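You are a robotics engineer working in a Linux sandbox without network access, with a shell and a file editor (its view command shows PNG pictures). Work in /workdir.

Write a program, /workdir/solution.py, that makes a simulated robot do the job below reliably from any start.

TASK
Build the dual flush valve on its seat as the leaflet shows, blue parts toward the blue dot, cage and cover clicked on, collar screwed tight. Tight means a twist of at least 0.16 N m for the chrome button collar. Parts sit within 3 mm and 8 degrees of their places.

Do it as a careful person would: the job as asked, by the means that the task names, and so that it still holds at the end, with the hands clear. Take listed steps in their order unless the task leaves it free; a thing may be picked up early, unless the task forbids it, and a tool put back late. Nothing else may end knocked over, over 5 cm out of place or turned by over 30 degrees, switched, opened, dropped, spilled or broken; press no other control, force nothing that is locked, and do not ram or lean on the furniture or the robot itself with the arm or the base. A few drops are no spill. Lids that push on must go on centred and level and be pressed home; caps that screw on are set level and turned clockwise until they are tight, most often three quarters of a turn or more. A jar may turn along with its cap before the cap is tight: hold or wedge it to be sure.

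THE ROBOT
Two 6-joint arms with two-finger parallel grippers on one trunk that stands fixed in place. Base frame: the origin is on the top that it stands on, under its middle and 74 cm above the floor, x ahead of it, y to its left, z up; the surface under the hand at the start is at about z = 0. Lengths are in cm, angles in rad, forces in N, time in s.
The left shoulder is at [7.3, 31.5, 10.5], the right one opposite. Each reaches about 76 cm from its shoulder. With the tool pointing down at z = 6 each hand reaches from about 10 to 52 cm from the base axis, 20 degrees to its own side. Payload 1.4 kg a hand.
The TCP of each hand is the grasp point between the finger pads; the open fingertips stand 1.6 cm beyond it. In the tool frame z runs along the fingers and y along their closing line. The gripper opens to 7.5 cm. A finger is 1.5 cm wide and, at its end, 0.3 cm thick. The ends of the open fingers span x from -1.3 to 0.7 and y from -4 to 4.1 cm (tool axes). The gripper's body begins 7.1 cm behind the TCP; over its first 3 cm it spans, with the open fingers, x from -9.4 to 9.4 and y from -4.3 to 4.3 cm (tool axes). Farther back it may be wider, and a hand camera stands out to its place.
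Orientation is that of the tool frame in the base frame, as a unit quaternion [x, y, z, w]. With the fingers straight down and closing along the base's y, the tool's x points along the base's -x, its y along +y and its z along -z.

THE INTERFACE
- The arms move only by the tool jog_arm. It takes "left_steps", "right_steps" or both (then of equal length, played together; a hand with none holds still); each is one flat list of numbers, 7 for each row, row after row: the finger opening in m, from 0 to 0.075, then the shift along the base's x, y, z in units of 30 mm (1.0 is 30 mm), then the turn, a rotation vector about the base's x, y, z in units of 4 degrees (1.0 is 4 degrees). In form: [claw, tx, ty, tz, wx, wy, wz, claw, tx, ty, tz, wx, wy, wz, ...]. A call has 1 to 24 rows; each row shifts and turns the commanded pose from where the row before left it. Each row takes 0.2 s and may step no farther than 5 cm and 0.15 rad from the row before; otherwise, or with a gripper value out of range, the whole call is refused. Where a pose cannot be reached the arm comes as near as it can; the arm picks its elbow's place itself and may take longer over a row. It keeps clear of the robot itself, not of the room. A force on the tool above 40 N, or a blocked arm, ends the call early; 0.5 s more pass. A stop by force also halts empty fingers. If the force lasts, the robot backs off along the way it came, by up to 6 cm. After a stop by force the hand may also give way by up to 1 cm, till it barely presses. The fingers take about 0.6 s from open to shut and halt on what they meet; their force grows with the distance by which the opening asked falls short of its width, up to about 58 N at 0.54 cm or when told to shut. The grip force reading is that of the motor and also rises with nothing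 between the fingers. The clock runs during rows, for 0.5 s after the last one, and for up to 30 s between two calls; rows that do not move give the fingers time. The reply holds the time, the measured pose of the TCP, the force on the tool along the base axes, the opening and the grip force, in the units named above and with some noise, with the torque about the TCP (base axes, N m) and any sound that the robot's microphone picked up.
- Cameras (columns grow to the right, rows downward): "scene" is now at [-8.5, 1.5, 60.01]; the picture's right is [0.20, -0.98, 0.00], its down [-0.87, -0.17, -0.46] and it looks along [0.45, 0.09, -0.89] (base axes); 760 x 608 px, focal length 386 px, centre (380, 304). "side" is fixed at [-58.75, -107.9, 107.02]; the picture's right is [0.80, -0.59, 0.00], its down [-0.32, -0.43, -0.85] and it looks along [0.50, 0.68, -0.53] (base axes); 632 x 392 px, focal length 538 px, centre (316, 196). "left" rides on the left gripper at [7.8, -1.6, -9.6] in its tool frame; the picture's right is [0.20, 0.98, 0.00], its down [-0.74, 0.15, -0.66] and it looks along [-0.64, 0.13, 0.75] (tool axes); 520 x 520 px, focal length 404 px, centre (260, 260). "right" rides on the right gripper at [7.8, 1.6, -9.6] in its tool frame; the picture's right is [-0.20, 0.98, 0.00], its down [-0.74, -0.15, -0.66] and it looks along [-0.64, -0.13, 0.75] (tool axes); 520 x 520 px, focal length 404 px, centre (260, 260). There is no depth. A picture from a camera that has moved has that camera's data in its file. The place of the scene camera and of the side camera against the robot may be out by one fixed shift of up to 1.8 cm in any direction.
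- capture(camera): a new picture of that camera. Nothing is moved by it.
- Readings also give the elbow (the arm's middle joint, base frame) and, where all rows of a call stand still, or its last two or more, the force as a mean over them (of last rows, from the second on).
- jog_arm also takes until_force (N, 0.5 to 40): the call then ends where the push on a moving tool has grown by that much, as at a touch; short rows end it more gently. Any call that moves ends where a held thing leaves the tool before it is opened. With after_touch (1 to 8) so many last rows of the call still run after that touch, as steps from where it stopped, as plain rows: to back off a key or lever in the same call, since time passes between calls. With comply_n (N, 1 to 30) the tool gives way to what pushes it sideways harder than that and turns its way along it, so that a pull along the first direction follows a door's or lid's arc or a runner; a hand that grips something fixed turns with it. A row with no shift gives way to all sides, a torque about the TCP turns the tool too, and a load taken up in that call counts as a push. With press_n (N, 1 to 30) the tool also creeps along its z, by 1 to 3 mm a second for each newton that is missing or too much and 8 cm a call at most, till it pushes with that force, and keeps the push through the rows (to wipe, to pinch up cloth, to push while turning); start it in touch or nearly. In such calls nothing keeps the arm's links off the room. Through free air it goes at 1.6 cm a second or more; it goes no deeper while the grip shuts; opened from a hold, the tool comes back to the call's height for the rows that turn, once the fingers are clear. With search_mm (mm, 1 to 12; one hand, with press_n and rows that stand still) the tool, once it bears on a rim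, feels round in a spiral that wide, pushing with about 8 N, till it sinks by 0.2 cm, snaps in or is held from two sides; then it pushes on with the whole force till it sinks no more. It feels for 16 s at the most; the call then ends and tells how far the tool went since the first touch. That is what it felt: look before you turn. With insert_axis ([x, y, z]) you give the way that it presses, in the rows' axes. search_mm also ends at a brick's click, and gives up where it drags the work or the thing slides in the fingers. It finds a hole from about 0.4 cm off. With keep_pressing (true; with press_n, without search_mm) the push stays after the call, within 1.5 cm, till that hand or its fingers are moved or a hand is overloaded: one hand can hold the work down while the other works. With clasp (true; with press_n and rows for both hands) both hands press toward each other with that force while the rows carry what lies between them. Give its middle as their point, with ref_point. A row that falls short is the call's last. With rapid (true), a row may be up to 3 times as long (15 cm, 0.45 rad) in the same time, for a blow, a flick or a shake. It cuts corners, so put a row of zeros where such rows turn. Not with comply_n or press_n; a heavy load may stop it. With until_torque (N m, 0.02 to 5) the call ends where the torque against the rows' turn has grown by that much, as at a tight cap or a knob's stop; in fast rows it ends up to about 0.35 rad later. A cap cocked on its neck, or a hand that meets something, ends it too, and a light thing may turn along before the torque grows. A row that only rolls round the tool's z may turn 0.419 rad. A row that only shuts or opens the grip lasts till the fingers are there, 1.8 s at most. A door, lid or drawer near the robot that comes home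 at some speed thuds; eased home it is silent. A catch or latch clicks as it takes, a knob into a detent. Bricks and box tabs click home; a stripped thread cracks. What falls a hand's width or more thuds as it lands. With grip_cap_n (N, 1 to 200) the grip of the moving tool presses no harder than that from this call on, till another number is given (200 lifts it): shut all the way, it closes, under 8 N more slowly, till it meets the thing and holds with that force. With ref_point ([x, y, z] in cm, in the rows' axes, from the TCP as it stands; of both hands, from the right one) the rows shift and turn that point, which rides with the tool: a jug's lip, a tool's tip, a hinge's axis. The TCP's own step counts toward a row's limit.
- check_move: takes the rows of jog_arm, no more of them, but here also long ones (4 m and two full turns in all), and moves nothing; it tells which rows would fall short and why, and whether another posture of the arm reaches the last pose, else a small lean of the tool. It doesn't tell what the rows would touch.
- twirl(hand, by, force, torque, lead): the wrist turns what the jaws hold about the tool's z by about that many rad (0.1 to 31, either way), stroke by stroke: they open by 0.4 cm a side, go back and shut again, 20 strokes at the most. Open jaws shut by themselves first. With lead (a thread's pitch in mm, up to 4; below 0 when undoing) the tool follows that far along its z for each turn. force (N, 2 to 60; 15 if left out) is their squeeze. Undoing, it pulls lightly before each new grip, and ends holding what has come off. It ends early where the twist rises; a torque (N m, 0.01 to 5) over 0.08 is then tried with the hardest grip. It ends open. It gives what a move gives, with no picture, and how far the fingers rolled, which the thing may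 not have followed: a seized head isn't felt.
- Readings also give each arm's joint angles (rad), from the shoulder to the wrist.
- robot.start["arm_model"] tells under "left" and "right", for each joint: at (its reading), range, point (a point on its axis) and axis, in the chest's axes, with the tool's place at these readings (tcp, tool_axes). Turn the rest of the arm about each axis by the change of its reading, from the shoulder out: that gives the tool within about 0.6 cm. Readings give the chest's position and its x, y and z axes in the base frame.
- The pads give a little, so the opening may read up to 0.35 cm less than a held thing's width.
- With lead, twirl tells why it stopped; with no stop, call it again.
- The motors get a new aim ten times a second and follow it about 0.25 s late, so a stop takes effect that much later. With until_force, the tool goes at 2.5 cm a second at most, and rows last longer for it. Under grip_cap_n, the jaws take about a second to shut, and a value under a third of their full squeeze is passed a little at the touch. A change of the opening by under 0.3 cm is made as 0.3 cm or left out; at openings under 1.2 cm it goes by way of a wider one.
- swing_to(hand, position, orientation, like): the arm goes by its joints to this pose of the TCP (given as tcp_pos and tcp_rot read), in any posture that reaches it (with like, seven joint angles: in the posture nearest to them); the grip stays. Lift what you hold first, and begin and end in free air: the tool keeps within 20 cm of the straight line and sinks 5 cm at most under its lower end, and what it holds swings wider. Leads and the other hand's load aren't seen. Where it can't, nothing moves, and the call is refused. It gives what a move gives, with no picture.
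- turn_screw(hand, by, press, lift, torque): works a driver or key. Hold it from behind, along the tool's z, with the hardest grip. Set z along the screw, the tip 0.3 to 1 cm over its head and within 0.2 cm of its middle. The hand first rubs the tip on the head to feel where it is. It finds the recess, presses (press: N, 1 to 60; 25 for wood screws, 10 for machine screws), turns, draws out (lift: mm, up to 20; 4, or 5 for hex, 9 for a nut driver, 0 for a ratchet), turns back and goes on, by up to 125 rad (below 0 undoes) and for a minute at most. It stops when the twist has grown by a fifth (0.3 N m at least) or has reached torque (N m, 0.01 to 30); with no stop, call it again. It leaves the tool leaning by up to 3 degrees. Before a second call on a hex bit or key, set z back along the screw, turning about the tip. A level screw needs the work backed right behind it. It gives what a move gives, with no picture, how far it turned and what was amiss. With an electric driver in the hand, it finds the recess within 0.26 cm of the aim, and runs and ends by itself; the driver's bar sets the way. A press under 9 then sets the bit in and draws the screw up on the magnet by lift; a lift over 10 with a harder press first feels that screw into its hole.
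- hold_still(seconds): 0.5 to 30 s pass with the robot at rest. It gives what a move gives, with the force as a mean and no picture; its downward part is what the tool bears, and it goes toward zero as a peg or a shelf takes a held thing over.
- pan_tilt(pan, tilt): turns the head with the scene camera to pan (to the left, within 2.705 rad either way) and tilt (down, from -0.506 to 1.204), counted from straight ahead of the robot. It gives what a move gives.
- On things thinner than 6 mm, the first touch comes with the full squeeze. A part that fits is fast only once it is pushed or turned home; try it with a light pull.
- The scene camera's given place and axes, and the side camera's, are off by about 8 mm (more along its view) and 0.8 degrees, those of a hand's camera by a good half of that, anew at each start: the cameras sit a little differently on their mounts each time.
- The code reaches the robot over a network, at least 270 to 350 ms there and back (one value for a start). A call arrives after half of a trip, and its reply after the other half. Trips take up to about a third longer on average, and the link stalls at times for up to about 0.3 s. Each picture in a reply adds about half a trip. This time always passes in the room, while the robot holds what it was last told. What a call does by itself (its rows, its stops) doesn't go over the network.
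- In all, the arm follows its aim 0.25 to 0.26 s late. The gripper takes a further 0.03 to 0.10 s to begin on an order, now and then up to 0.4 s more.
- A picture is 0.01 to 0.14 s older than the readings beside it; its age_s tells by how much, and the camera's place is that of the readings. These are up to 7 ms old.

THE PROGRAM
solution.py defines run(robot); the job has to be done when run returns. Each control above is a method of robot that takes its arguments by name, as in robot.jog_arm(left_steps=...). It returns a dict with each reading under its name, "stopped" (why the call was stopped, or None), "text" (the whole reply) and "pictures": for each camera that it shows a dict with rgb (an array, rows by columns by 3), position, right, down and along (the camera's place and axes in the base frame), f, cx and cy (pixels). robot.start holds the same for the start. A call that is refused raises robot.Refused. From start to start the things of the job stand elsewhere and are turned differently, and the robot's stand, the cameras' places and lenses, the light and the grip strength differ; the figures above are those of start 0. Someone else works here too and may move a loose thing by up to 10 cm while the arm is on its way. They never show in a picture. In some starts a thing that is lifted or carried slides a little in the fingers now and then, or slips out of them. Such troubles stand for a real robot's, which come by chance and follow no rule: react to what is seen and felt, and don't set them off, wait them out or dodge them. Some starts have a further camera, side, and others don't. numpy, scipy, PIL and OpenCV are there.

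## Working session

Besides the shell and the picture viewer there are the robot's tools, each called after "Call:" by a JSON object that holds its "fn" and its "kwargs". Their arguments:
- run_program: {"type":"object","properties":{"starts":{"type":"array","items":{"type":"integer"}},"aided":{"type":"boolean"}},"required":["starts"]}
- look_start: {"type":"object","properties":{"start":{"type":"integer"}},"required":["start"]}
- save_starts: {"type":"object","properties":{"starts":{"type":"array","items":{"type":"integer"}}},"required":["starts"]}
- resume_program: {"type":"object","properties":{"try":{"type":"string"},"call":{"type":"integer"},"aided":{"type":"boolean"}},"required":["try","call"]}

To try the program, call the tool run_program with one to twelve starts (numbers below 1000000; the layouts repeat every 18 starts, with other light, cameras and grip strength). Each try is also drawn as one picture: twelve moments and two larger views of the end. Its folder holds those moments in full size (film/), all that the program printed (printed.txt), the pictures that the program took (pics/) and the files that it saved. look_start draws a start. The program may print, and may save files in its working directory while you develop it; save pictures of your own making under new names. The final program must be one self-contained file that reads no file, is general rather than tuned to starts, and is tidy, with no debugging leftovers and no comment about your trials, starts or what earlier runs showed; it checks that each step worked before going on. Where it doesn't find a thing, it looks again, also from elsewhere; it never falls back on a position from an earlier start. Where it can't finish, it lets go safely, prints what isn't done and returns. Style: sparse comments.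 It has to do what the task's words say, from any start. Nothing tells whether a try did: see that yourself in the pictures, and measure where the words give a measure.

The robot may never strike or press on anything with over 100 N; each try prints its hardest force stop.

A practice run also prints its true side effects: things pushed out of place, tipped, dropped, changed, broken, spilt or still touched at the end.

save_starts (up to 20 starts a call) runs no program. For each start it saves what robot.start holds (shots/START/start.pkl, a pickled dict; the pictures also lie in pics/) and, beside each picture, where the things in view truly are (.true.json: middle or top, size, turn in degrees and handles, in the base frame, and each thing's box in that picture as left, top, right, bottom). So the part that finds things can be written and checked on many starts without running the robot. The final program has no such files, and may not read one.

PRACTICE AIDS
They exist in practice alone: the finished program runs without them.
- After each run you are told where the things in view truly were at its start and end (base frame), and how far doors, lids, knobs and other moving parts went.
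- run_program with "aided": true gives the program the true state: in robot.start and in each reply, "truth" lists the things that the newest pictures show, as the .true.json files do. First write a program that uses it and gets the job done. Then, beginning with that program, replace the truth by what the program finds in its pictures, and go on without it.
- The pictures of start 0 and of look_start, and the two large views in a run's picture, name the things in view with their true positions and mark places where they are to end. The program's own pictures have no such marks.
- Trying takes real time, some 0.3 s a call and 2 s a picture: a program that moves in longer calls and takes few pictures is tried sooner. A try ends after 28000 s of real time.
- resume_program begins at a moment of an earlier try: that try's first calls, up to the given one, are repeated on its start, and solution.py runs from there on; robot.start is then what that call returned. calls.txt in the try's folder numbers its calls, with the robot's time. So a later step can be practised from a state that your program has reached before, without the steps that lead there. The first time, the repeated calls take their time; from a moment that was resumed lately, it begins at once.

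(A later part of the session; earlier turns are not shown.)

View /workdir/v/a.png

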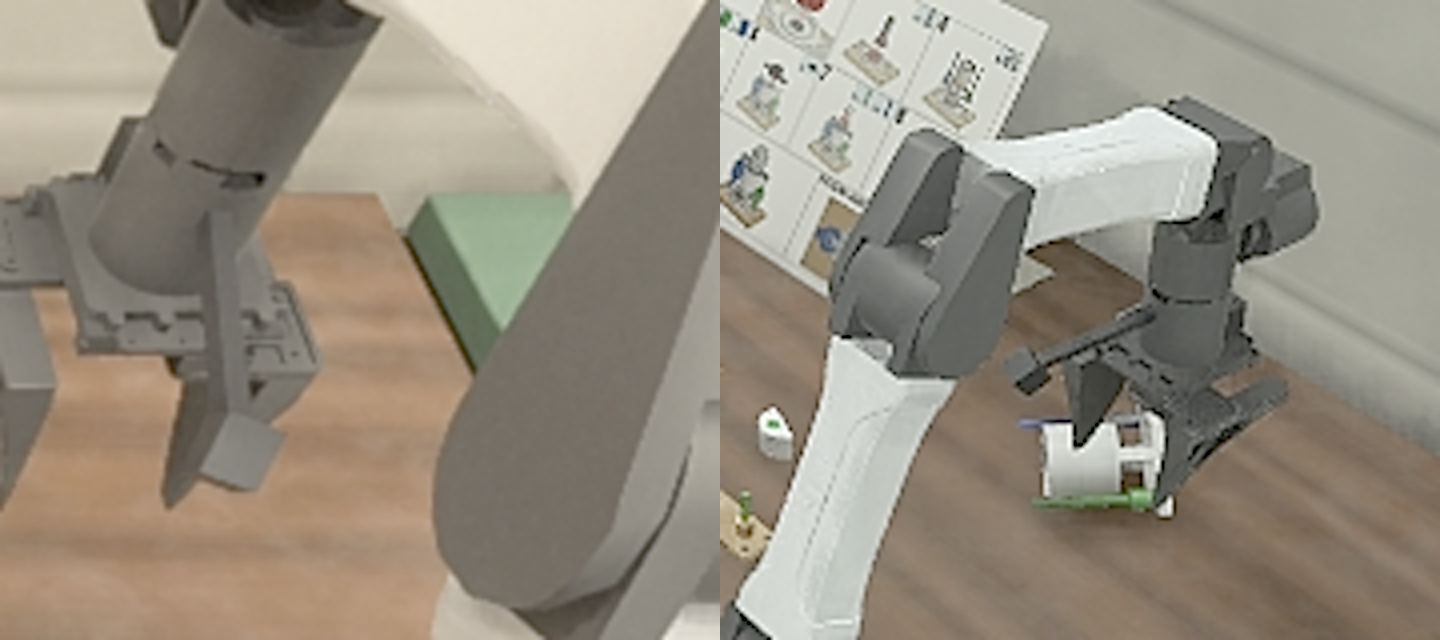

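```bash
cd /workdir; cat > dev/base0.py <<'E'
import numpy as np, time, pickle
from scipy.spatial.transform import Rotation as Ro
np.set_printoptions(precision=2,suppress=True,linewidth=160)
R0=np.diag([-1.,1,-1])
def Rx(a): c,s=np.cos(a),np.sin(a); return np.array([[1,0,0],[0,c,-s],[0,s,c]])
def Ry(a): c,s=np.cos(a),np.sin(a); return np.array([[c,0,s],[0,1,0],[-s,0,c]])
def Rz(a): c,s=np.cos(a),np.sin(a); return np.array([[c,-s,0],[s,c,0],[0,0,1]])
def pose(R=None,p=(0,0,0)):
    T=np.eye(4); T[:3,3]=p
    if R is not None: T[:3,:3]=R
    return T
SIDE={'left':-1,'right':1}
LO=np.array([-2.58,-1.536,0.035,-1.536,0.035,-2.06]); HI=np.array([3.02,2.06,3.054,1.536,3.107,2.06])
def fk(h,q):
    s=SIDE[h]; A=Rz(s*q[0])
    p=np.array([6,-30*s,10.5])+A@[2,0,0]
    p=p+A@Ry(q[1])@[0,0,26.4]
    p=p+A@Ry(q[1]+q[2]-np.pi/2)@[24.5,0,6.0]
    B=A@Ry(q[1]+q[2]+q[3]-np.pi)
    p=p+B@[0,0,-7.4]
    R=B@Rx(-s*(q[4]-np.pi/2))@Rz(-s*q[5])@R0
    return pose(R,p+R@[4.4,0,16.63])
def ik(h,T):
    s=SIDE[h]; R=T[:3,:3]
    w=T[:3,3]-R@[4.4,0,16.63]-[6,-30*s,10.5]
    psi=np.arctan2(w[1],w[0])
    M=Rz(-psi)@R@R0
    a5=np.arcsin(np.clip(-M[1,2],-1,1)); phi=np.arctan2(M[0,2],M[2,2]); a6=np.arctan2(M[1,0],M[1,1])
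    r=np.hypot(w[0],w[1])-2+7.4*np.sin(phi); z=w[2]+7.4*np.cos(phi)
    l1,l2=26.4,np.hypot(24.5,6.0); d=np.hypot(r,z)
    c=(d*d-l1*l1-l2*l2)/(2*l1*l2)
    if abs(c)>1: return None
    e=np.arccos(c)
    q2=np.arctan2(r,z)-np.arctan2(l2*np.sin(e),l1+l2*np.cos(e))
    q3=e+np.arctan2(6,24.5)
    return np.array([s*psi,q2,q3,phi+np.pi-q2-q3,np.pi/2-s*a5,-s*a6])
def margin(h,T):
    q=ik(h,T)
    return -1 if q is None else min((q-LO).min(),(HI-q).min())
def tcp(r,h): return pose(Ro.from_quat(r[h+'_tcp_rot']).as_matrix(),r[h+'_tcp_pos'])
def joints(r,h): return np.delete(np.array(r[h+'_joint angles']),2)
CAM={h:pose(np.array([[-0.203*s,0.979,0],[-0.739,-0.153*s,-0.656],[-0.642,-0.133*s,0.755]]).T,[7.82,1.55*s,-9.68]) for h,s in SIDE.items()}
def rows_between(A,B,claw,step=3.0,turn=0.1,n=None):
    d=B[:3,3]-A[:3,3]; w=Ro.from_matrix(B[:3,:3]@A[:3,:3].T).as_rotvec()
    n=n or max(1,int(np.ceil(max(np.linalg.norm(d)/step,np.linalg.norm(w)/turn))))
    return [[claw/100,*(d/n/3),*(np.degrees(w)/n/4)]]*n
def flat(rows): return [float(x) for r in rows for x in r]
E
cat > dev/t1.py <<'E'
from base0 import *
for i in [0,1,6,11]:
    s=pickle.load(open(f'../shots/{i}/start.pkl','rb'))
    for h in SIDE:
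        print(fk(h,joints(s,h))[:3,3]-s[h+'_tcp_pos'], (ik(h,tcp(s,h))-joints(s,h))*1000)
# max height vs radius and outward tilt
for tilt in [-20,0,10,20,30,45,60,90]:
    out=[]
    for r in range(10,66,5):
        zs=[z for z in np.arange(0,45,0.5) if margin('right',pose(Ry(-np.radians(tilt))@R0,[6+r,-30,z]))>0.05]
        out.append(f"{r}:{min(zs):.0f}-{max(zs):.0f}" if zs else f'{r}:--')
    print(tilt,' '.join(out))
E
cd dev; python3 t1.py
```

```text
[-0.01  0.01 -0.01] [ 0.45 -1.53  0.96 -0.92  0.06 -0.53]
[ 0.02 -0.02 -0.02] [ 0.1  -0.5   0.21  0.75 -0.62  0.86]
[ 0.04 -0.02 -0.01] [-1.08  1.63 -1.97  3.81 -0.29  1.87]
[-0.02  0.01 -0.04] [ 0.76 -0.32 -1.56  0.4   2.59  0.66]
[ 0.01  0.03 -0.01] [ 0.07 -0.8   0.38  0.62 -0.41  2.08]
[ 0.01  0.02 -0.  ] [-0.32  0.17 -0.32  0.64  0.62  0.59]
[-0.02  0.02 -0.03] [ 0.77 -1.73  0.98 -1.77  0.71  1.73]
[ 0.01 -0.01  0.  ] [ 0.13  0.29 -0.11  0.26  0.47  3.09]
-20 10:0-10 15:0-10 20:0-10 25:0-8 30:0-6 35:0-1 40:-- 45:-- 50:-- 55:-- 60:-- 65:--
0 10:0-14 15:0-16 20:0-16 25:0-16 30:0-16 35:0-14 40:0-10 45:0-4 50:-- 55:-- 60:-- 65:--
10 10:0-15 15:0-18 20:0-20 25:0-20 30:0-20 35:0-18 40:0-16 45:0-12 50:0-4 55:-- 60:-- 65:--
20 10:0-18 15:0-21 20:0-24 25:0-24 30:0-24 35:0-24 40:0-22 45:0-18 50:0-13 55:0-2 60:-- 65:--
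30 10:0-20 15:0-25 20:0-28 25:0-29 30:0-30 35:0-29 40:0-28 45:0-24 50:0-20 55:0-13 60:0-1 65:--
45 10:8-27 15:0-32 20:0-34 25:0-36 30:0-37 35:0-36 40:0-36 45:0-32 50:0-29 55:0-24 60:0-17 65:0-6
60 10:-- 15:12-40 20:4-42 25:4-44 30:0-44 35:0-44 40:0-42 45:0-40 50:0-37 55:0-33 60:0-28 65:0-21
90 10:-- 15:-- 20:24-44 25:16-44 30:16-44 35:10-44 40:8-44 45:6-44 50:4-44 55:0-44 60:0-44 65:0-40
```

```bash
cd /workdir; cat > dev/ex1.py <<'E'
LOG=[]
class Bot:
    def __init__(s,robot):
        s.r=robot; s.last=robot.start; s.cmd={h:tcp(s.last,h) for h in SIDE}; s.claw={h:7.5 for h in SIDE}
    def call(s,name,**k):
        t=time.time()
        r=getattr(s.r,name)(**k)
        LOG.append((name,k,{a:(b if a!='pictures' else {c:{x:y for x,y in p.items() if x!='rgb'} for c,p in b.items()}) for a,b in r.items()},time.time()-t))
        if 'left_tcp_pos' in r: s.last=r
        return r
    def go(s,h,T,**k):
        qa,qb=ik(h,s.cmd[h]),ik(h,T)
        n=max(1,int(np.ceil(max(np.abs(qb-qa).max()/0.07,np.linalg.norm(T[:3,3]-s.cmd[h][:3,3])/2.5))))
        rows=[];A=s.cmd[h]
        for i in range(1,n+1):
            B=fk(h,qa+(qb-qa)*i/n); rows+=rows_between(A,B,s.claw[h],4.5,0.14); A=B
        for i in range(0,len(rows),24):
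            r=s.call('jog_arm',**{h+'_steps':flat(rows[i:i+24])},**k)
        s.cmd[h]=T
        M=tcp(r,h)
        print(h,'t',r['clock'],'err',M[:3,3]-T[:3,3],np.degrees(Ro.from_matrix(M[:3,:3]@T[:3,:3].T).as_rotvec()),'dq',(joints(r,h)-qb)*1000,r['stopped'],list(r['pictures']))
        return r
def look(h,P,az,tilt,d,row=130,col=260):
    R=Rz(np.radians(az))@Ry(-np.radians(tilt))@R0
    C=R@CAM[h][:3,:3]; v=np.array([(col-260)/403.7,(row-260)/403.7,1]); v/=np.linalg.norm(v)
    c=np.array(P)-C@v*d
    return pose(R,c-R@CAM[h][:3,3])
def run(robot):
    b=Bot(robot)
    print(robot.start.get('truth'))
    p=robot.start['pictures']['scene']
    def ground(u,v,z):
        d=p['along']+p['right']*(u-p['cx'])/p['f']+p['down']*(v-p['cy'])/p['f']
        return p['position']+d*(z-p['position'][2])/d[2]
    seat=ground(385,264,2); nest=ground(305,250,1); print(seat,nest)
    r=b.call('jog_arm',left_steps=[0.075,0,0,1,0,0,0]); b.cmd['left'][2,3]+=3; print(r['text'],list(r))
    r=b.call('jog_arm',left_steps=[0.075,0,0,0,0,0,0]); print(r['text'])
    r=b.call('capture',camera='left'); print(r['text'],list(r))
    r=b.call('hold_still',seconds=0.5); print(r['text'])
    try:
        r=b.call('check_move',left_steps=[0.075,0,0,5,0,0,0]); print(r['text'])
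    except Exception as e: print(e)
    try:
      for h,targets in (('left',[(seat,[(-40,0,20),(-40,0,16),(-90,0,18),(-10,0,18),(10,10,18),(-40,20,20),(-40,35,20),(-70,30,18),(-40,-10,18)]),(nest,[(-20,0,15),(-20,30,16)])]),
                        ('right',[(seat,[(50,0,18),(90,0,18),(10,10,18),(50,30,20)]),([22.3,-16.7,2],[(30,0,16),(30,30,18),(90,20,18)]),([34.4,-25.9,3],[(0,0,22),(60,0,22),(-60,0,22),(0,30,22),(110,0,22),(-100,0,22)])])):
        home=b.cmd[h].copy()
        for P,views in targets:
            for az,tilt,d in views:
                T=look(h,P,az,tilt,d)
                print('view',P,az,tilt,d,T[:3,3],margin(h,T))
                if margin(h,T)<0.03: continue
                b.go(h,T); b.call('capture',camera=h)
        b.go(h,home)
    finally:
        pickle.dump(LOG,open('log.pkl','wb'))
        print([(l[0],round(l[3],2)) for l in LOG])
E
cat dev/base0.py dev/ex1.py > solution.py
```

```text
(no output)
```

Call:
{"fn": "run_program", "kwargs": {"starts": [5], "aided": true}}

```text
start 5: the program ran to its end; ended at 89 s after 54 calls; force stops 0; side effects: none; picture: runs/003_start5/film.png
truly, at the start (base frame, cm): red valve washer middle [29.5, -8.3, 0.5], turned -32.0 degrees; grey lift tube middle [13.0, 3.7, 3.9], turned 140.0 degrees; blue float middle [40.3, 3.4, 2.1], turned 32.0 degrees; green float middle [4.9, 15.2, 1.3], turned 127.0 degrees; blue push rod middle [22.3, -14.6, 2.5], turned -90.0 degrees; blue dotted button middle [42.7, 19.6, 1.1], turned 2.0 degrees; green push rod middle [22.3, -18.8, 2.5], turned -90.0 degrees; green dotted button middle [37.2, -2.9, 1.1], turned 23.0 degrees; valve cage middle [34.4, -25.9, 3.1], turned 137.0 degrees; grey valve cover middle [29.2, 44.0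, 1.2], turned -106.0 degrees; chrome button collar middle [9.1, -14.8, 1.7], turned 143.0 degrees; valve leaflet middle [57.0, 7.7, 13.3], turned -84.0 degrees
truly, at the end (base frame, cm): red valve washer middle [29.5, -8.3, 0.5], turned -32.0 degrees; grey lift tube middle [13.0, 3.7, 3.9], turned 140.0 degrees; blue float middle [40.3, 3.4, 2.1], turned 32.0 degrees; green float middle [4.9, 15.2, 1.3], turned 127.0 degrees; blue push rod middle [22.3, -14.6, 2.5], turned -90.0 degrees; blue dotted button middle [42.7, 19.6, 1.1], turned 2.0 degrees; green push rod middle [22.3, -18.8, 2.5], turned -90.0 degrees; green dotted button middle [37.2, -2.9, 1.1], turned 23.0 degrees; valve cage middle [34.4, -25.9, 3.1], turned 137.0 degrees; grey valve cover middle [29.2, 44.0, 1.2], turned -106.0 degrees; chrome button collar middle [9.1, -14.8, 1.7], turned 143.0 degrees; valve leaflet middle [57.0, 7.7, 13.3], turned -84.0 degrees
, 2] 90 20 18 [ 22.42 -18.21   8.77] 0.47832291086853207
right t 56.6 err [-2.38  0.22 -0.24] [  8.6   -4.66 -59.62] dq [ 198.31 -323.42  216.8  -205.68  400.64 1185.81] None []
view [34.4, -25.9, 3] 0 0 22 [ 33.76 -25.7   13.55] 0.1573200541966988
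right t 61.2 err [-2.4   0.29 -0.4 ] [-23.92  -8.61 -52.4 ] dq [ 144.97  -45.24   81.33  138.32  394.2  1107.97] None []
view [34.4, -25.9, 3] 60 0 22 [ 33.9  -26.35  13.55] 0.1672984317674724
right t 65.3 err [-2.32 -0.19 -0.42] [ -6.03 -25.8  -53.77] dq [ 103.17 -263.74  303.84 -272.7   384.2  1012.36] None []
view [34.4, -25.9, 3] -60 0 22 [ 34.26 -25.24  13.55] 0.17022323549405605
right t 71.0 err [-4.17 -0.84 -1.05] [-24.31   5.23  -2.08] dq [219.95  -6.88  64.06 156.22 382.2  298.75] None []
view [34.4, -25.9, 3] 0 30 22 [ 28.57 -25.7   11.82] 0.6777363117163242
right t 74.9 err [-4.24 -0.77 -1.07] [-13.51 -16.98 -11.15] dq [ 485.12 -250.09  239.49   52.74  638.07  463.54] None []
view [34.4, -25.9, 3] 110 0 22 [ 34.43 -26.57  13.55] 0.17782426389164518
right t 77.9 err [-9.78  0.   -2.37] [  34.28  -47.17 -102.28] dq [ 424.15 -805.44  751.03 -498.18  719.2  2140.01] None []
view [34.4, -25.9, 3] -100 0 22 [ 34.71 -25.3   13.55] 0.17784140154246209
right t 83.7 err [-12.77  -3.37  -3.16] [-50.66   5.38  44.11] dq [ 652.03 -238.86  473.43  159.84  792.2    -2.3 ] None []
right t 88.6 err [-16.47   0.55  -1.38] [-20.88 -45.77  -9.03] dq [  632.1  -1227.07  1218.72  -454.1    771.39   617.2 ] None []
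[('jog_arm', 0.28), ('jog_arm', 0.29), ('capture', 0.42), ('hold_still', 0.36), ('check_move', 0.14), ('jog_arm', 0.84), ('capture', 0.65), ('jog_arm', 0.41), ('capture', 0.45), ('jog_arm', 0.82), ('capture', 0.63), ('jog_arm', 1.12), ('capture', 0.47), ('jog_arm', 0.6), ('capture', 0.4), ('jog_arm', 0.82), ('capture', 0.54), ('jog_arm', 0.57), ('capture', 0.43), ('jog_arm', 0.76), ('capture', 0.64), ('jog_arm', 1.04), ('capture', 0.48), ('jog_arm', 0.78), ('capture', 0.65), ('jog_arm', 1.1), ('jog_arm', 0.95), ('capture', 0.64), ('jog_arm', 0.83), ('capture', 0.51), ('jog_arm', 0.88), ('capture', 0.73), ('jog_arm', 0.95), ('capture', 0.5), ('jog_arm', 0.54), ('capture', 0.63), ('jog_arm', 1.16), ('capture', 0.6), ('jog_arm', 1.17), ('capture', 0.71), ('jog_arm', 1.16), ('jog_arm', 0.39), ('capture', 0.74), ('jog_arm', 0.82), ('capture', 0.43), ('jog_arm', 0.62), ('jog_arm', 0.48), ('capture', 0.42), ('jog_arm', 0.99), ('jog_arm', 0.35), ('jog_arm', 0.43), ('capture', 0.72), ('jog_arm', 1.24), ('jog_arm', 0.36)]
```

```bash
cd /workdir/runs/003_start5; ls . pics | head -30; cut -c1-260 printed.txt | sed -n 2,140p | grep -v -E '^(right_|chest|head)'; head -c 600 calls.txt
```

```text
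.:
calls.txt
film
film.png
log.pkl
pics
printed.txt
solution.py

pics:
000_left.json
000_left.png
000_right.json
000_right.png
000_scene.json
000_scene.png
000_side.json
000_side.png
003_left.json
003_left.png
008_left.json
008_left.png
010_left.json
010_left.png
013_left.json
013_left.png
015_left.json
015_left.png
018_left.json
018_left.png
[29.09  4.94  2.  ] [30.89 20.17  1.  ]
clock: 0.9
left_tcp_pos: [39.64, 29.42, 14.7]
left_tcp_rot: [-0.001, 1.0, -0.007, 0.0]
left_wrist_force: [-4.5, -0.2, -2.7]
left_wrist_torque: [-0.02, -0.06, 0.01]
left_gripper_width: 7.5
left_finger_force: 0.3
left_joint angles: [0.009, 0.438, 0.0, 1.201, 1.503, 1.557, 0.01]
left_elbow: [19.2, 29.9, 34.39]
left joints allow a turn about the tool's z of: [2.094, -2.094]
clock: 2.0
left_tcp_pos: [39.68, 29.39, 14.71]
left_tcp_rot: [-0.001, 1.0, -0.007, 0.001]
left_wrist_force: [-1.4, 0.2, -0.8]
left_mean force: [-1.58, 0.06, -0.87]
left_wrist_torque: [0.01, -0.02, 0.01]
left_gripper_width: 7.5
left_finger_force: 0.0
left_joint angles: [0.009, 0.438, 0.0, 1.201, 1.501, 1.557, 0.01]
left_elbow: [19.2, 29.9, 34.39]
left joints allow a turn about the tool's z of: [2.094, -2.094]
taken ['stopped', 'text', 'taken', 'truth', 'pictures']
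clock: 3.8
left_tcp_pos: [39.69, 29.39, 14.71]
left_tcp_rot: [-0.001, 1.0, -0.007, 0.001]
left_wrist_force: [-2.0, 0.1, -0.7]
left_mean force: [-1.7, -0.17, -0.72]
left_wrist_torque: [-0.01, -0.02, 0.01]
left_gripper_width: 7.5
left_finger_force: 0.1
left_joint angles: [0.009, 0.438, 0.0, 1.201, 1.501, 1.557, 0.01]
left_elbow: [19.2, 29.9, 34.39]
left hand would fall short: row 1 (row 1: joint 4 at its end (1 is at the shoulder); short by 14.5 cm and 0.0 rad; no clear posture reaches the last pose from here; it does with the tool turned by [0.0, -0.524, 0.0] rad about the base axes)
view [29.09  4.94  2.  ] -40 0 20 [29.16  4.83 10.71] 0.18906782218723284
left t 7.3 err [-0.08  0.09  0.12] [-0.21  0.44  0.01] dq [-2.26 -1.61 -1.05  6.07 -6.8  -2.13] None []
view [29.09  4.94  2.  ] -40 0 16 [30.55  4.08  7.04] 0.30194131594931983
left t 9.1 err [-0.21 -0.21  0.53] [-0.76 -0.09  0.23] dq [  5.02 -12.3   -3.23   4.94  -6.8    8.15] None []
view [29.09  4.94  2.  ] -90 0 18 [29.21  4.05  8.88] 0.26797473184891873
left t 12.6 err [ 0.22 -0.24 -0.49] [0.08 0.41 0.65] dq [-4.99 18.78 -7.34 -8.03 -4.8   6.81] None []
view [29.09  4.94  2.  ] -10 0 18 [30.    4.9   8.88] 0.2652843355775467
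left t 17.4 err [-0.19 -0.2  -0.46] [-0.08  0.35 -0.91] dq [  7.14   5.68   9.44 -12.72  -4.8  -10.33] None []
view [29.09  4.94  2.  ] 10 10 18 [28.77  5.    8.93] 0.40711207604640864
left t 19.9 err [-0.08  0.11 -0.25] [ 0.54  1.18 -0.26] dq [-4.68 14.22 -7.75 12.11 -9.65 -9.07] None []
view [29.09  4.94  2.  ] -40 20 20 [26.87  6.75 10.23] 0.653050788200612
left t 23.6 err [ 0.23  0.21 -0.18] [0.86 0.26 0.87] dq [-5.54 12.81 -7.92  9.05  8.61  7.42] None []
view [29.09  4.94  2.  ] -40 35 20 [25.32  8.06  9.21] 0.7769392900829293
left t 26.1 err [ 0.01  0.02 -0.12] [ 0.43  0.64 -0.31] dq [-4.11 11.47 -8.06  8.45 -8.76 -5.41] None []
view [29.09  4.94  2.  ] -70 30 18 [28.29  7.48  8.4 ] 0.8815933746403939
left t 29.2 err [-0.11  0.16 -0.18] [ 0.11 -0.55  0.56] dq [  3.76 -10.98  19.88 -15.41  13.04  10.44] None []
view [29.09  4.94  2.  ] -40 -10 18 [30.76  3.7   8.61] -0.013857551327115747
view [30.89 20.17  1.  ] -20 0 15 [32.94 19.8   5.12] 0.4795329539630231
left t 33.1 err [-0.27  0.08 -0.08] [-0.6  -0.13 -0.62] dq [ -2.2  -12.49  20.36 -11.47  -8.8  -13.14] None []
view [30.89 20.17  1.  ] -20 30 16 [29.98 20.79  6.19] 0.6506326860959928
left t 36.3 err [-0.04 -0.   -0.01] [-0.13  0.85 -0.34] dq [ -5.29  10.45 -10.37  11.83 -12.41  -8.38] None []
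left t 41.2 err [-0.06 -0.02  0.  ] [ 0.46 -0.69 -0.46] dq [  5.68 -15.44  18.08 -15.1    9.28  -1.26] None []
view [29.09  4.94  2.  ] 50 0 18 [29.76  5.56  8.88] -0.031682060433133596
view [29.09  4.94  2.  ] 90 0 18 [29.21  5.84  8.88] 0.012767555031007127
view [29.09  4.94  2.  ] 10 10 18 [28.81  4.78  8.93] 0.2957154447106962
right t 45.0 err [-0.24 -0.33  0.33] [-0.03  0.56  0.36] dq [ -2.61 -13.21   6.25  10.72 -10.6   -8.42] None []
view [29.09  4.94  2.  ] 50 30 20 [26.33  1.72  9.61] 0.888733607954511
right t 48.4 err [ 0.3  -0.21 -0.25] [-0.83  0.35 -1.13] dq [ -7.15  14.1  -10.41  13.73   7.65   7.78] None []
view [22.3, -16.7, 2] 30 0 16 [ 23.88 -16.1    7.04] 0.4386153737762992
right t 51.3 err [ 0.44  0.25 -0.11] [-0.21 -0.53  0.27] dq [  3.63  13.21 -10.42  -8.38  10.2    0.23] None []
view [22.3, -16.7, 2] 30 30 18 [ 20.05 -18.13   8.4 ] 0.5758695837626595
right t 54.9 err [-0.    0.13  0.13] [-0.1   0.69  0.15] dq [ -4.34  13.43 -12.13   7.75 -10.35  -2.22] None []
view [22.3, -16.7, 2] 90 20 18 [ 22.42 -18.21   8.77] 0.47832291086853207
right t 56.6 err [-2.38  0.22 -0.24] [  8.6   -4.66 -59.62] dq [ 198.31 -323.42  216.8  -205.68  400.64 1185.81] None []
view [34.4, -25.9, 3] 0 0 22 [ 33.76 -25.7   13.55] 0.1573200541966988
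right t 61.2 err [-2.4   0.29 -0.4 ] [-23.92  -8.61 -52.4 ] dq [ 144.97  -45.24   81.33  138.32  394.2  1107.97] None []
view [34.4, -25.9, 3] 60 0 22 [ 33.9  -26.35  13.55] 0.1672984317674724
right t 65.3 err [-2.32 -0.19 -0.42] [ -6.03 -25.8  -53.77] dq [ 103.17 -263.74  303.84 -272.7   384.2  1012.36] None []
view [34.4, -25.9, 3] -60 0 22 [ 34.26 -25.24  13.55] 0.17022323549405605
right t 71.0 err [-4.17 -0.84 -1.05] [-24.31   5.23  -2.08] dq [219.95  -6.88  64.06 156.22 382.2  298.75] None []
view [34.4, -25.9, 3] 0 30 22 [ 28.57 -25.7   11.82] 0.6777363117163242
right t 74.9 err [-4.24 -0.77 -1.07] [-13.51 -16.98 -11.15] dq [ 485.12 -250.09  239.49   52.74  638.07  463.54] None []
view [34.4, -25.9, 3] 110 0 22 [ 34.43 -26.57  13.55] 0.17782426389164518
right t 77.9 err [-9.78  0.   -2.37] [  34.28  -47.17 -102.28] dq [ 424.15 -805.44  751.03 -498.18  719.2  2140.01] None []
view [34.4, -25.9, 3] -100 0 22 [ 34.71 -25.3   13.55] 0.17784140154246209
right t 83.7 err [-12.77  -3.37  -3.16] [-50.66   5.38  44.11] dq [ 652.03 -238.86  473.43  159.84  792.2    -2.3 ] None []
right t 88.6 err [-16.47   0.55  -1.38] [-20.88 -45.77  -9.03] dq [  632.1  -1227.07  1218.72  -454.1    771.39   617.2 ] None []
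[('jog_arm', 0.28), ('jog_arm', 0.29), ('capture', 0.42), ('hold_still', 0.36), ('check_move', 0.14), ('jog_arm', 0.84), ('capture', 0.65), ('jog_arm', 0.41), ('capture', 0.45), ('jog_arm', 0.82), ('capture', 0.63), ('jog_arm', 1.12), ('capture', 0.47), ('jog_
1 0.9 s jog_arm
2 2.0 s jog_arm
3 2.3 s capture
4 3.8 s hold_still
5 4.1 s check_move
6 7.3 s jog_arm
7 7.7 s capture
8 9.1 s jog_arm
9 9.4 s capture
10 12.6 s jog_arm
11 12.9 s capture
12 17.4 s jog_arm
13 17.8 s capture
14 19.9 s jog_arm
15 20.2 s capture
16 23.6 s jog_arm
17 24.0 s capture
18 26.1 s jog_arm
19 26.5 s capture
20 29.2 s jog_arm
21 29.6 s capture
22 33.1 s jog_arm
23 33.5 s capture
24 36.3 s jog_arm
25 36.6 s capture
26 41.2 s jog_arm
27 45.0 s jog_arm
28 45.4 s capture
29 48.4 s jog_arm
30 48.7 s capture
31 51.3 s jog_arm
32 51.6 s capture
33 54.9 s jog_arm
34 55.2 s capture
```

```bash
cd /workdir/runs/003_start5; python3 -c "
import pickle,numpy as np
np.set_printoptions(precision=2,suppress=True,linewidth=160)
L=pickle.load(open('log.pkl','rb'))
for i in [32,34,36]:
    print(L[i][0]); print(np.array(L[i][1]['right_steps']).reshape(-1,7)[[0,1,-1]], len(L[i][1]['right_steps'])/7); print(L[i][2]['text'])
print(L[0][2].keys()); print(L[2][2]['truth'])
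"; cd /workdir; cat > dev/mont.py <<'E'
import sys,cv2,numpy as np,glob,os
def mont(fs,out,cols=3,scale=1.0,crop=None):
    ims=[]
    for f in fs:
        im=cv2.imread(f) if isinstance(f,str) else f
        if crop: im=im[crop[1]:crop[3],crop[0]:crop[2]]
        im=cv2.resize(im,None,fx=scale,fy=scale,interpolation=cv2.INTER_CUBIC if scale>1 else cv2.INTER_AREA)
        if isinstance(f,str): cv2.putText(im,os.path.basename(f)[:-4],(4,16),0,0.55,(0,255,255),1)
        ims.append(im)
    H=max(i.shape[0] for i in ims); W=max(i.shape[1] for i in ims)
    R=(len(ims)+cols-1)//cols
    M=np.zeros((R*H,cols*W,3),np.uint8)
    for k,im in enumerate(ims): M[k//cols*H:k//cols*H+im.shape[0],k%cols*W:k%cols*W+im.shape[1]]=im
    cv2.imwrite(out,M)
if __name__=='__main__':
    out,cols,scale=sys.argv[1],int(sys.argv[2]),float(sys.argv[3]); fs=sys.argv[4:]; crop=None
    if fs[0].count(',')==3: crop=[int(x) for x in fs[0].split(',')]; fs=fs[1:]
    mont(fs,out,cols,scale,crop)
E
python3 dev/mont.py v/a.png 4 1 0,0,520,330 $(ls runs/003_start5/pics/*.png | tail -n +6 | head -16)
```

```text
jog_arm
[[ 0.07 -0.14 -0.06  0.12  0.28 -0.62  0.04]
 [ 0.07 -0.14 -0.07  0.11  0.29 -0.62  0.03]
 [ 0.07 -0.08 -0.04 -0.03  0.41 -0.55 -0.02]] 11.0
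clock: 54.9
left_tcp_pos: [39.83, 29.47, 14.61]
left_tcp_rot: [0.002, 1.0, -0.003, 0.002]
left_wrist_force: [-2.3, -1.1, -0.6]
left_wrist_torque: [0.02, -0.05, -0.01]
left_gripper_width: 7.5
left_finger_force: 0.0
left_joint angles: [0.012, 0.442, 0.0, 1.197, 1.497, 1.564, 0.009]
left_elbow: [19.3, 29.83, 34.39]
right_tcp_pos: [20.05, -18.0, 8.53]
right_tcp_rot: [-0.251, 0.934, 0.068, 0.244]
right_wrist_force: [-0.2, 0.7, 1.3]
right_wrist_torque: [-0.04, 0.06, 0.0]
right_gripper_width: 7.5
right_finger_force: 0.0
right_joint angles: [0.754, -0.679, 0.0, 2.466, 0.852, 1.677, 0.202]
right_elbow: [-4.59, -40.0, 31.09]
right joints allow a turn about the tool's z of: [1.92, 0.0]
chest position: [-0.0, -0.01, 10.49]
chest axes: [[1.0, 0.0, 0.0], [0.0, 1.0, 0.0], [0.0, 0.0, 1.0]]
head pan, tilt: [0.129, 1.098]
jog_arm
[[ 0.07  0.   -0.05  0.   -0.38  0.15  0.87]
 [ 0.07  0.01 -0.04  0.   -0.35  0.15  0.88]
 [ 0.07  0.08  0.05  0.    0.13  0.07  0.84]] 17.0
clock: 56.6
left_tcp_pos: [39.83, 29.47, 14.61]
left_tcp_rot: [0.002, 1.0, -0.003, 0.002]
left_wrist_force: [-2.7, 0.1, -1.2]
left_wrist_torque: [0.01, -0.04, -0.01]
left_gripper_width: 7.5
left_finger_force: 0.0
left_joint angles: [0.01, 0.442, 0.0, 1.197, 1.497, 1.564, 0.009]
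left_elbow: [19.3, 29.83, 34.39]
right_tcp_pos: [20.04, -17.99, 8.53]
right_tcp_rot: [-0.252, 0.934, 0.068, 0.244]
right_wrist_force: [0.9, 1.6, 2.9]
right_wrist_torque: [-0.21, 0.28, -0.08]
right_gripper_width: 7.5
right_finger_force: 0.1
right_joint angles: [0.756, -0.679, 0.0, 2.466, 0.852, 1.677, 0.201]
right_elbow: [-4.62, -40.0, 31.0]
right hand out of reach, approached as far as the arm can: row 2 (row 2: the arm would meet the robot's body; short by 0.1 cm and 0.07 rad)
right joints allow a turn about the tool's z of: [1.92, 0.0]
chest position: [-0.0, -0.01, 10.49]
chest axes: [[1.0, 0.0, 0.0], [0.0, 1.0, 0.0], [0.0, 0.0, 1.0]]
head pan, tilt: [0.129, 1.098]
jog_arm
[[ 0.07  0.22 -0.13  0.16 -0.31  0.34 -1.37]
 [ 0.07  0.22 -0.13  0.15 -0.3   0.33 -1.38]
 [ 0.07  0.25 -0.21  0.03 -0.28  0.14 -1.38]] 16.0
clock: 61.2
left_tcp_pos: [39.84, 29.48, 14.62]
left_tcp_rot: [0.001, 1.0, -0.003, 0.002]
left_wrist_force: [-2.5, -0.3, -1.0]
left_wrist_torque: [0.05, -0.06, 0.0]
left_gripper_width: 7.5
left_finger_force: 0.1
left_joint angles: [0.01, 0.442, 0.0, 1.197, 1.497, 1.564, 0.009]
left_elbow: [19.31, 29.9, 34.41]
right_tcp_pos: [31.36, -25.41, 13.15]
right_tcp_rot: [0.438, 0.874, -0.2, 0.072]
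right_wrist_force: [-2.7, 0.0, -1.3]
right_wrist_torque: [0.08, -0.03, 0.03]
right_gripper_width: 7.5
right_finger_force: 0.0
right_joint angles: [0.278, 0.155, 0.0, 1.644, 1.517, 1.965, 1.241]
right_elbow: [11.8, -28.29, 36.59]
right joints allow a turn about the tool's z of: [0.698, -3.491]
chest position: [-0.0, -0.01, 10.49]
chest axes: [[1.0, 0.0, 0.0], [0.0, 1.0, 0.0], [0.0, 0.0, 1.0]]
head pan, tilt: [0.129, 1.098]
dict_keys(['stopped', 'text', 'clock', 'left_tcp_pos', 'left_tcp_rot', 'left_wrist_force', 'left_wrist_torque', 'left_gripper_width', 'left_finger_force', 'left_joint angles', 'left_elbow', 'right_tcp_pos', 'right_tcp_rot', 'right_wrist_force', 'right_wrist_torque', 'right_gripper_width', 'right_finger_force', 'right_joint angles', 'right_elbow', "left joints allow a turn about the tool's z of", 'chest position', 'chest axes', 'head pan, tilt', 'truth', 'pictures'])
[{'name': 'red valve washer', 'centre': [29.5, -8.3, 0.5], 'size': [4.8, 4.8, 1.0], 'yaw': -32.0, 'tilt': 0, 'foot_top_z': [0.0, 1.0]}, {'name': 'grey lift tube', 'centre': [13.0, 3.7, 3.9], 'size': [4.2, 4.2, 7.8], 'yaw': 140.0, 'tilt': 0, 'foot_top_z': [0.0, 7.8]}, {'name': 'blue float', 'centre': [40.3, 3.4, 2.1], 'size': [3.6, 3.6, 4.2], 'yaw': 32.0, 'tilt': 0, 'foot_top_z': [0.0, 4.2]}, {'name': 'green float', 'centre': [4.9, 15.2, 1.3], 'size': [3.0, 3.0, 2.6], 'yaw': 127.0, 'tilt': 0, 'foot_top_z': [0.0, 2.6]}, {'name': 'blue push rod', 'centre': [22.3, -14.6, 2.5], 'size': [0.6, 0.6, 3.8], 'yaw': -90.0, 'tilt': 0, 'foot_top_z': [0.6, 4.4]}, {'name': 'blue dotted button', 'centre': [42.7, 19.6, 1.1], 'size': [2.0, 4.1, 2.2], 'yaw': 2.0, 'tilt': 0, 'foot_top_z': [0.0, 2.2]}, {'name': 'green push rod', 'centre': [22.3, -18.8, 2.5], 'size': [0.6, 0.6, 3.8], 'yaw': -90.0, 'tilt': 0, 'foot_top_z':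 [0.6, 4.4]}, {'name': 'green dotted button', 'centre': [37.2, -2.9, 1.1], 'size': [2.0, 4.1, 2.2], 'yaw': 23.0, 'tilt': 0, 'foot_top_z': [0.0, 2.2]}, {'name': 'valve cage', 'centre': [34.4, -25.9, 3.1], 'size': [12.0, 7.0, 10.4], 'yaw': 137.0, 'tilt': 95, 'foot_top_z': [-0.8, 7.1]}, {'name': 'grey valve cover', 'centre': [29.2, 44.0, 1.2], 'size': [11.6, 5.6, 2.4], 'yaw': -106.0, 'tilt': 0, 'foot_top_z': [0.0, 2.4]}, {'name': 'chrome button collar', 'centre': [9.1, -14.8, 1.7], 'size': [5.7, 5.7, 3.4], 'yaw': 143.0, 'tilt': 0, 'foot_top_z': [0.0, 3.4]}, {'name': 'valve leaflet', 'centre': [57.0, 7.7, 13.3], 'size': [42.0, 19.3, 26.5], 'yaw': -84.0, 'tilt': 0, 'foot_top_z': [0.0, 26.5]}]
```

View /workdir/v/a.png

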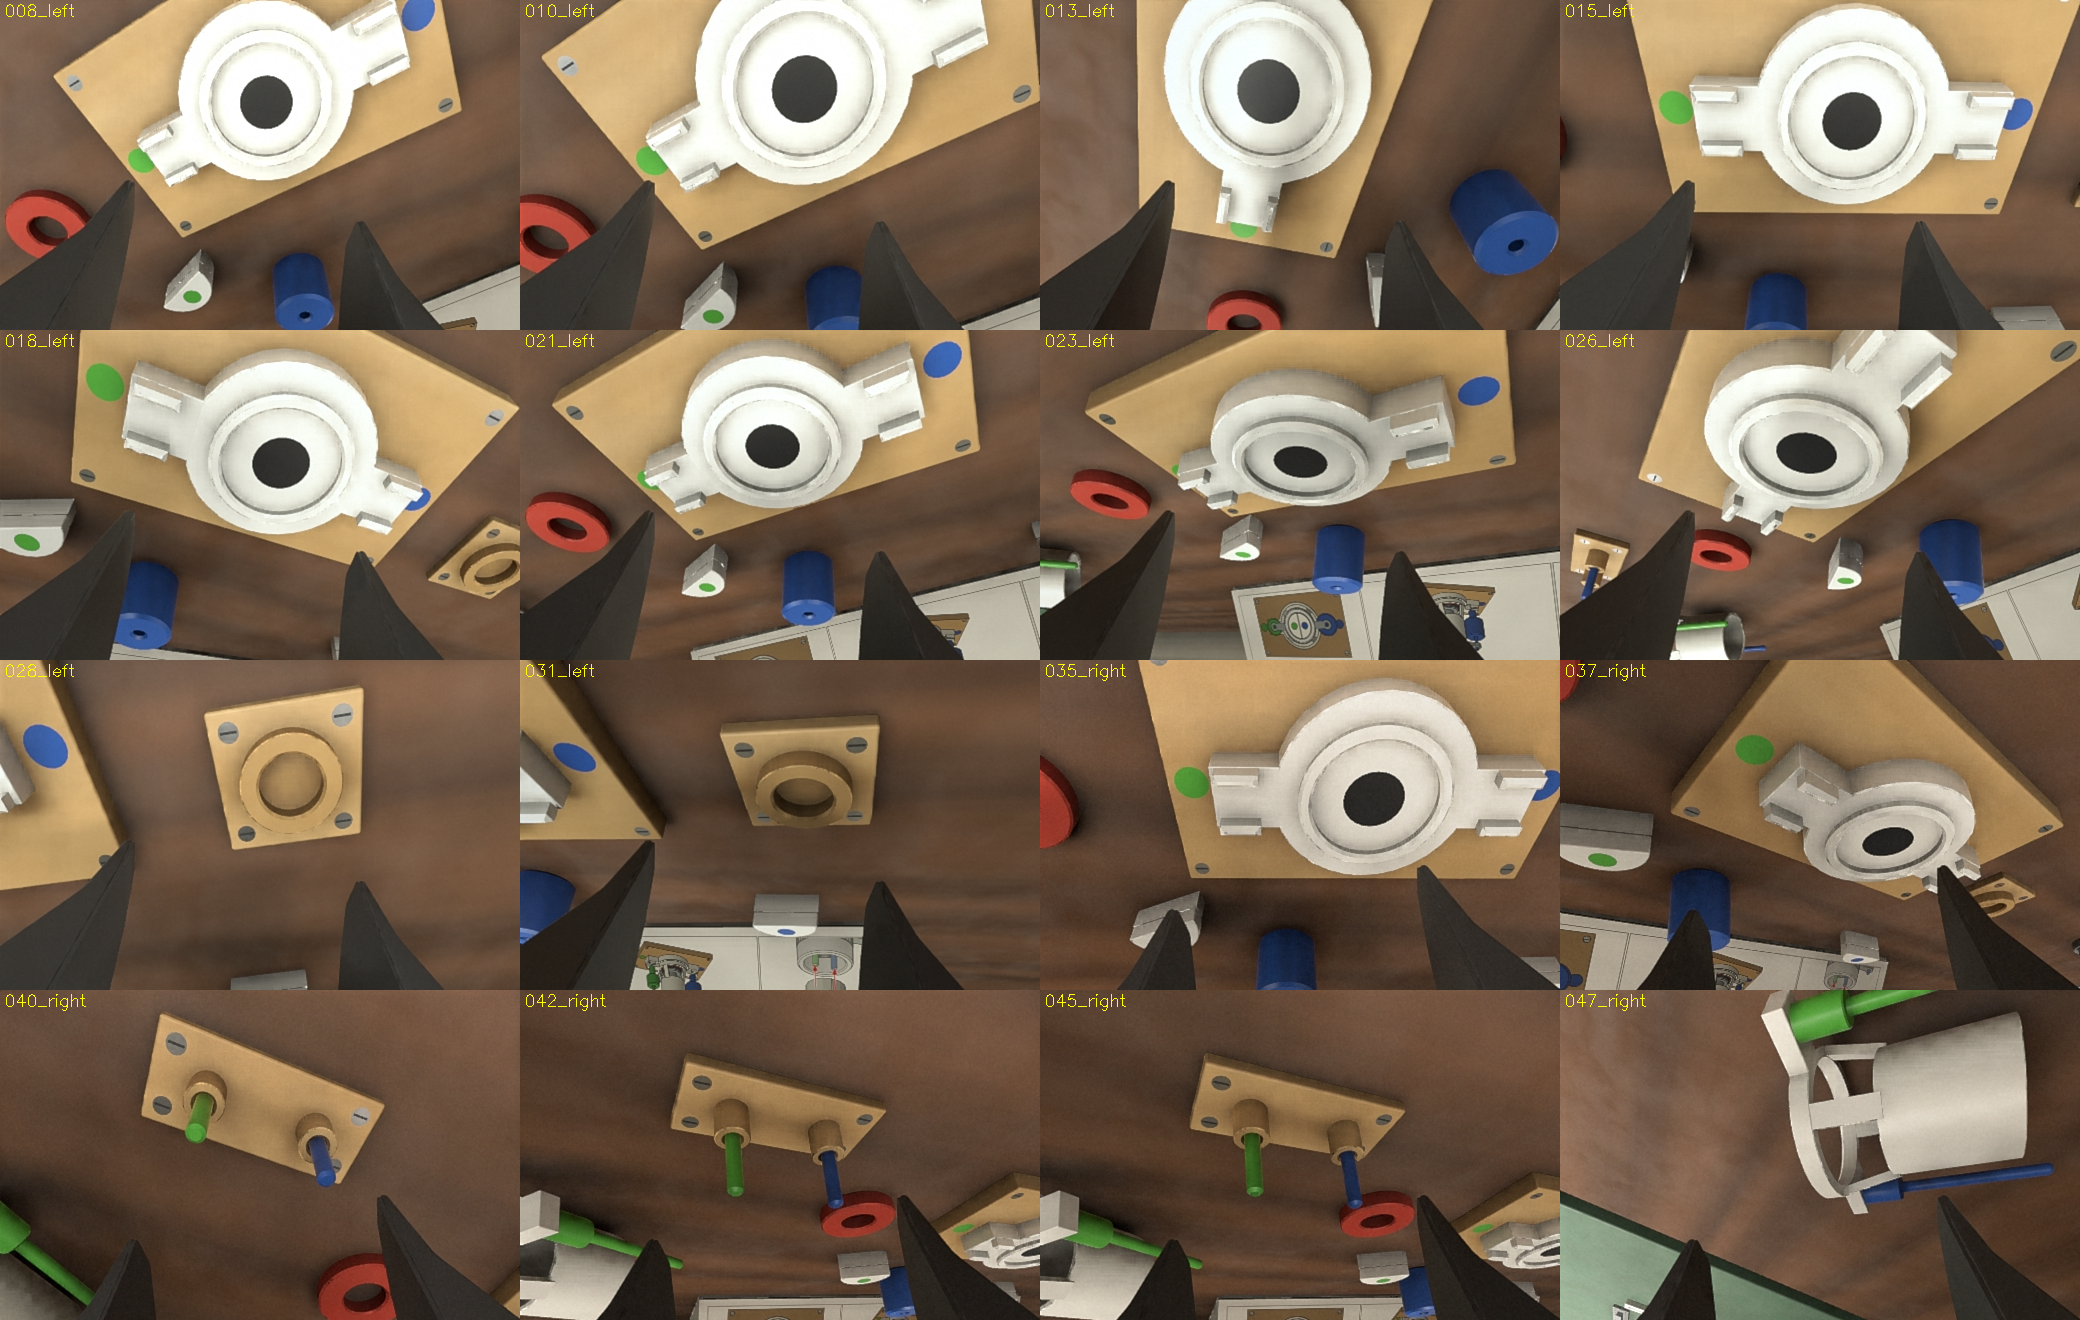

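```bash
cd /workdir; python3 - <<'E'
import cv2,numpy as np
P='runs/003_start5/pics/'
def z(f,b,s):
    im=cv2.imread(P+f)[b[1]:b[3],b[0]:b[2]]
    im=cv2.resize(im,None,fx=s,fy=s,interpolation=cv2.INTER_CUBIC)[::-1,::-1]
    return (255*(im/255.)**1.8).astype(np.uint8)
cv2.imwrite('v/a.png',np.vstack([z('037_right.png',(100,40,500,260),4),z('023_left.png',(100,0,500,200),4)]))
E
cat > dev/t2.py <<'E'
from base0 import *
L=pickle.load(open('../runs/003_start5/log.pkl','rb'))
s=pickle.load(open('../shots/5/start.pkl','rb'))
def jac(h,q):
    T=fk(h,q); J=np.zeros((6,6))
    for i in range(6):
        d=np.zeros(6); d[i]=1e-5; U=fk(h,q+d)
        J[:3,i]=(U[:3,3]-T[:3,3])/1e-5/100; J[3:,i]=Ro.from_matrix(U[:3,:3]@T[:3,:3].T).as_rotvec()/1e-5
    return J
cmd={h:tcp(s,h) for h in SIDE}
D={h:[] for h in SIDE}
for n,k,r,t in L[:34]:
    if n!='jog_arm': continue
    for h in SIDE:
        if h+'_steps' in k:
            for row in np.array(k[h+'_steps']).reshape(-1,7):
                cmd[h]=pose(Ro.from_rotvec(np.radians(row[4:]*4)).as_matrix()@cmd[h][:3,:3],cmd[h][:3,3]+row[1:4]*3)
            q=joints(r,h); dq=(q-ik(h,cmd[h]))*1000
            tau=jac(h,q).T@np.r_[r[h+'_wrist_force'],r[h+'_wrist_torque']]
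            print(h,dq,tau); D[h].append((dq,tau))
for h in SIDE:
    A=np.array(D[h])
    for j in range(6): p=np.polyfit(A[:,0,j]/1000,A[:,1,j],1); print(h,j,p,np.std(np.polyval(p,A[:,0,j]/1000)-A[:,1,j]))
E
cd dev; python3 t2.py
```

```text
left [  0.68 -13.44  15.08  -9.1    0.28  -0.26] [ 0.08  0.61  1.38  0.9  -0.05  0.02]
left [  0.68 -13.44  15.08 -11.1    0.28  -0.26] [-0.07  0.17  0.42  0.28  0.04  0.  ]
left [-2.26 -1.61 -1.05  6.07 -6.8  -2.13] [-0.04  0.02  0.37  0.33 -0.06 -0.  ]
left [  5.02 -12.3   -3.23   4.94  -6.8    8.15] [ 0.39  0.34  0.8   0.58 -0.21  0.08]
left [-4.99 18.78 -7.34 -8.03 -4.8   6.81] [ 0.    0.15 -0.3  -0.39 -0.03 -0.06]
left [  7.14   5.68   9.44 -12.72  -4.8  -10.33] [ 0.16 -0.24 -0.58 -0.39 -0.12  0.03]
left [-4.68 14.22 -7.75 12.11 -9.65 -9.07] [-0.11 -0.11 -0.62 -0.49 -0.01  0.05]
left [-5.54 12.81 -7.92  9.05  8.61  7.42] [-0.15 -0.28 -0.75 -0.43  0.1  -0.03]
left [-4.11 11.47 -8.06  8.45 -8.76 -5.41] [ 0.13 -0.44 -1.06 -0.55 -0.09  0.03]
left [  3.76 -10.98  19.88 -15.41  13.04  10.44] [ 0.17 -0.    0.52  0.46 -0.1   0.07]
left [ -2.2  -12.49  20.36 -11.47  -8.8  -13.14] [ 0.01  0.13  0.72  0.51 -0.05  0.  ]
left [ -5.29  10.45 -10.37  11.83 -12.41  -8.38] [-0.1  -0.26 -0.99 -0.68  0.02  0.  ]
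left [  5.68 -15.44  18.08 -15.1    9.28  -1.26] [-0.02  0.68  1.58  1.03  0.09 -0.03]
right [ -2.61 -13.21   6.25  10.72 -10.6   -8.42] [-0.14  0.19  0.21  0.14  0.01 -0.  ]
right [ -7.15  14.1  -10.41  13.73   7.65   7.78] [-0.14 -0.41 -1.25 -0.81  0.06  0.07]
right [  3.63  13.21 -10.42  -8.38  10.2    0.23] [ 0.08 -0.26 -0.9  -0.53 -0.02  0.04]
right [ -4.34  13.43 -12.13   7.75 -10.35  -2.22] [ 0.12 -0.15 -0.43 -0.11 -0.11  0.03]
left 0 [20.71  0.05] 0.10990392424202823
left 1 [-18.73   0.05] 0.2259487357265113
left 2 [53.44 -0.1 ] 0.5684774850715055
left 3 [-31.87   0.01] 0.4613795314681344
left 4 [ 3.71 -0.03] 0.07829263841697458
left 5 [0.21 0.01] 0.038165911489998525
right 0 [14.96  0.02] 0.10825004510926904
right 1 [-17.53  -0.04] 0.08855160087682974
right 2 [58.31 -0.2 ] 0.32950592108629606
right 3 [ 6.14 -0.37] 0.3644896927450314
right 4 [ 3.26 -0.01] 0.053427240755718
right 5 [4.6  0.04] 0.0006422324992673866
```

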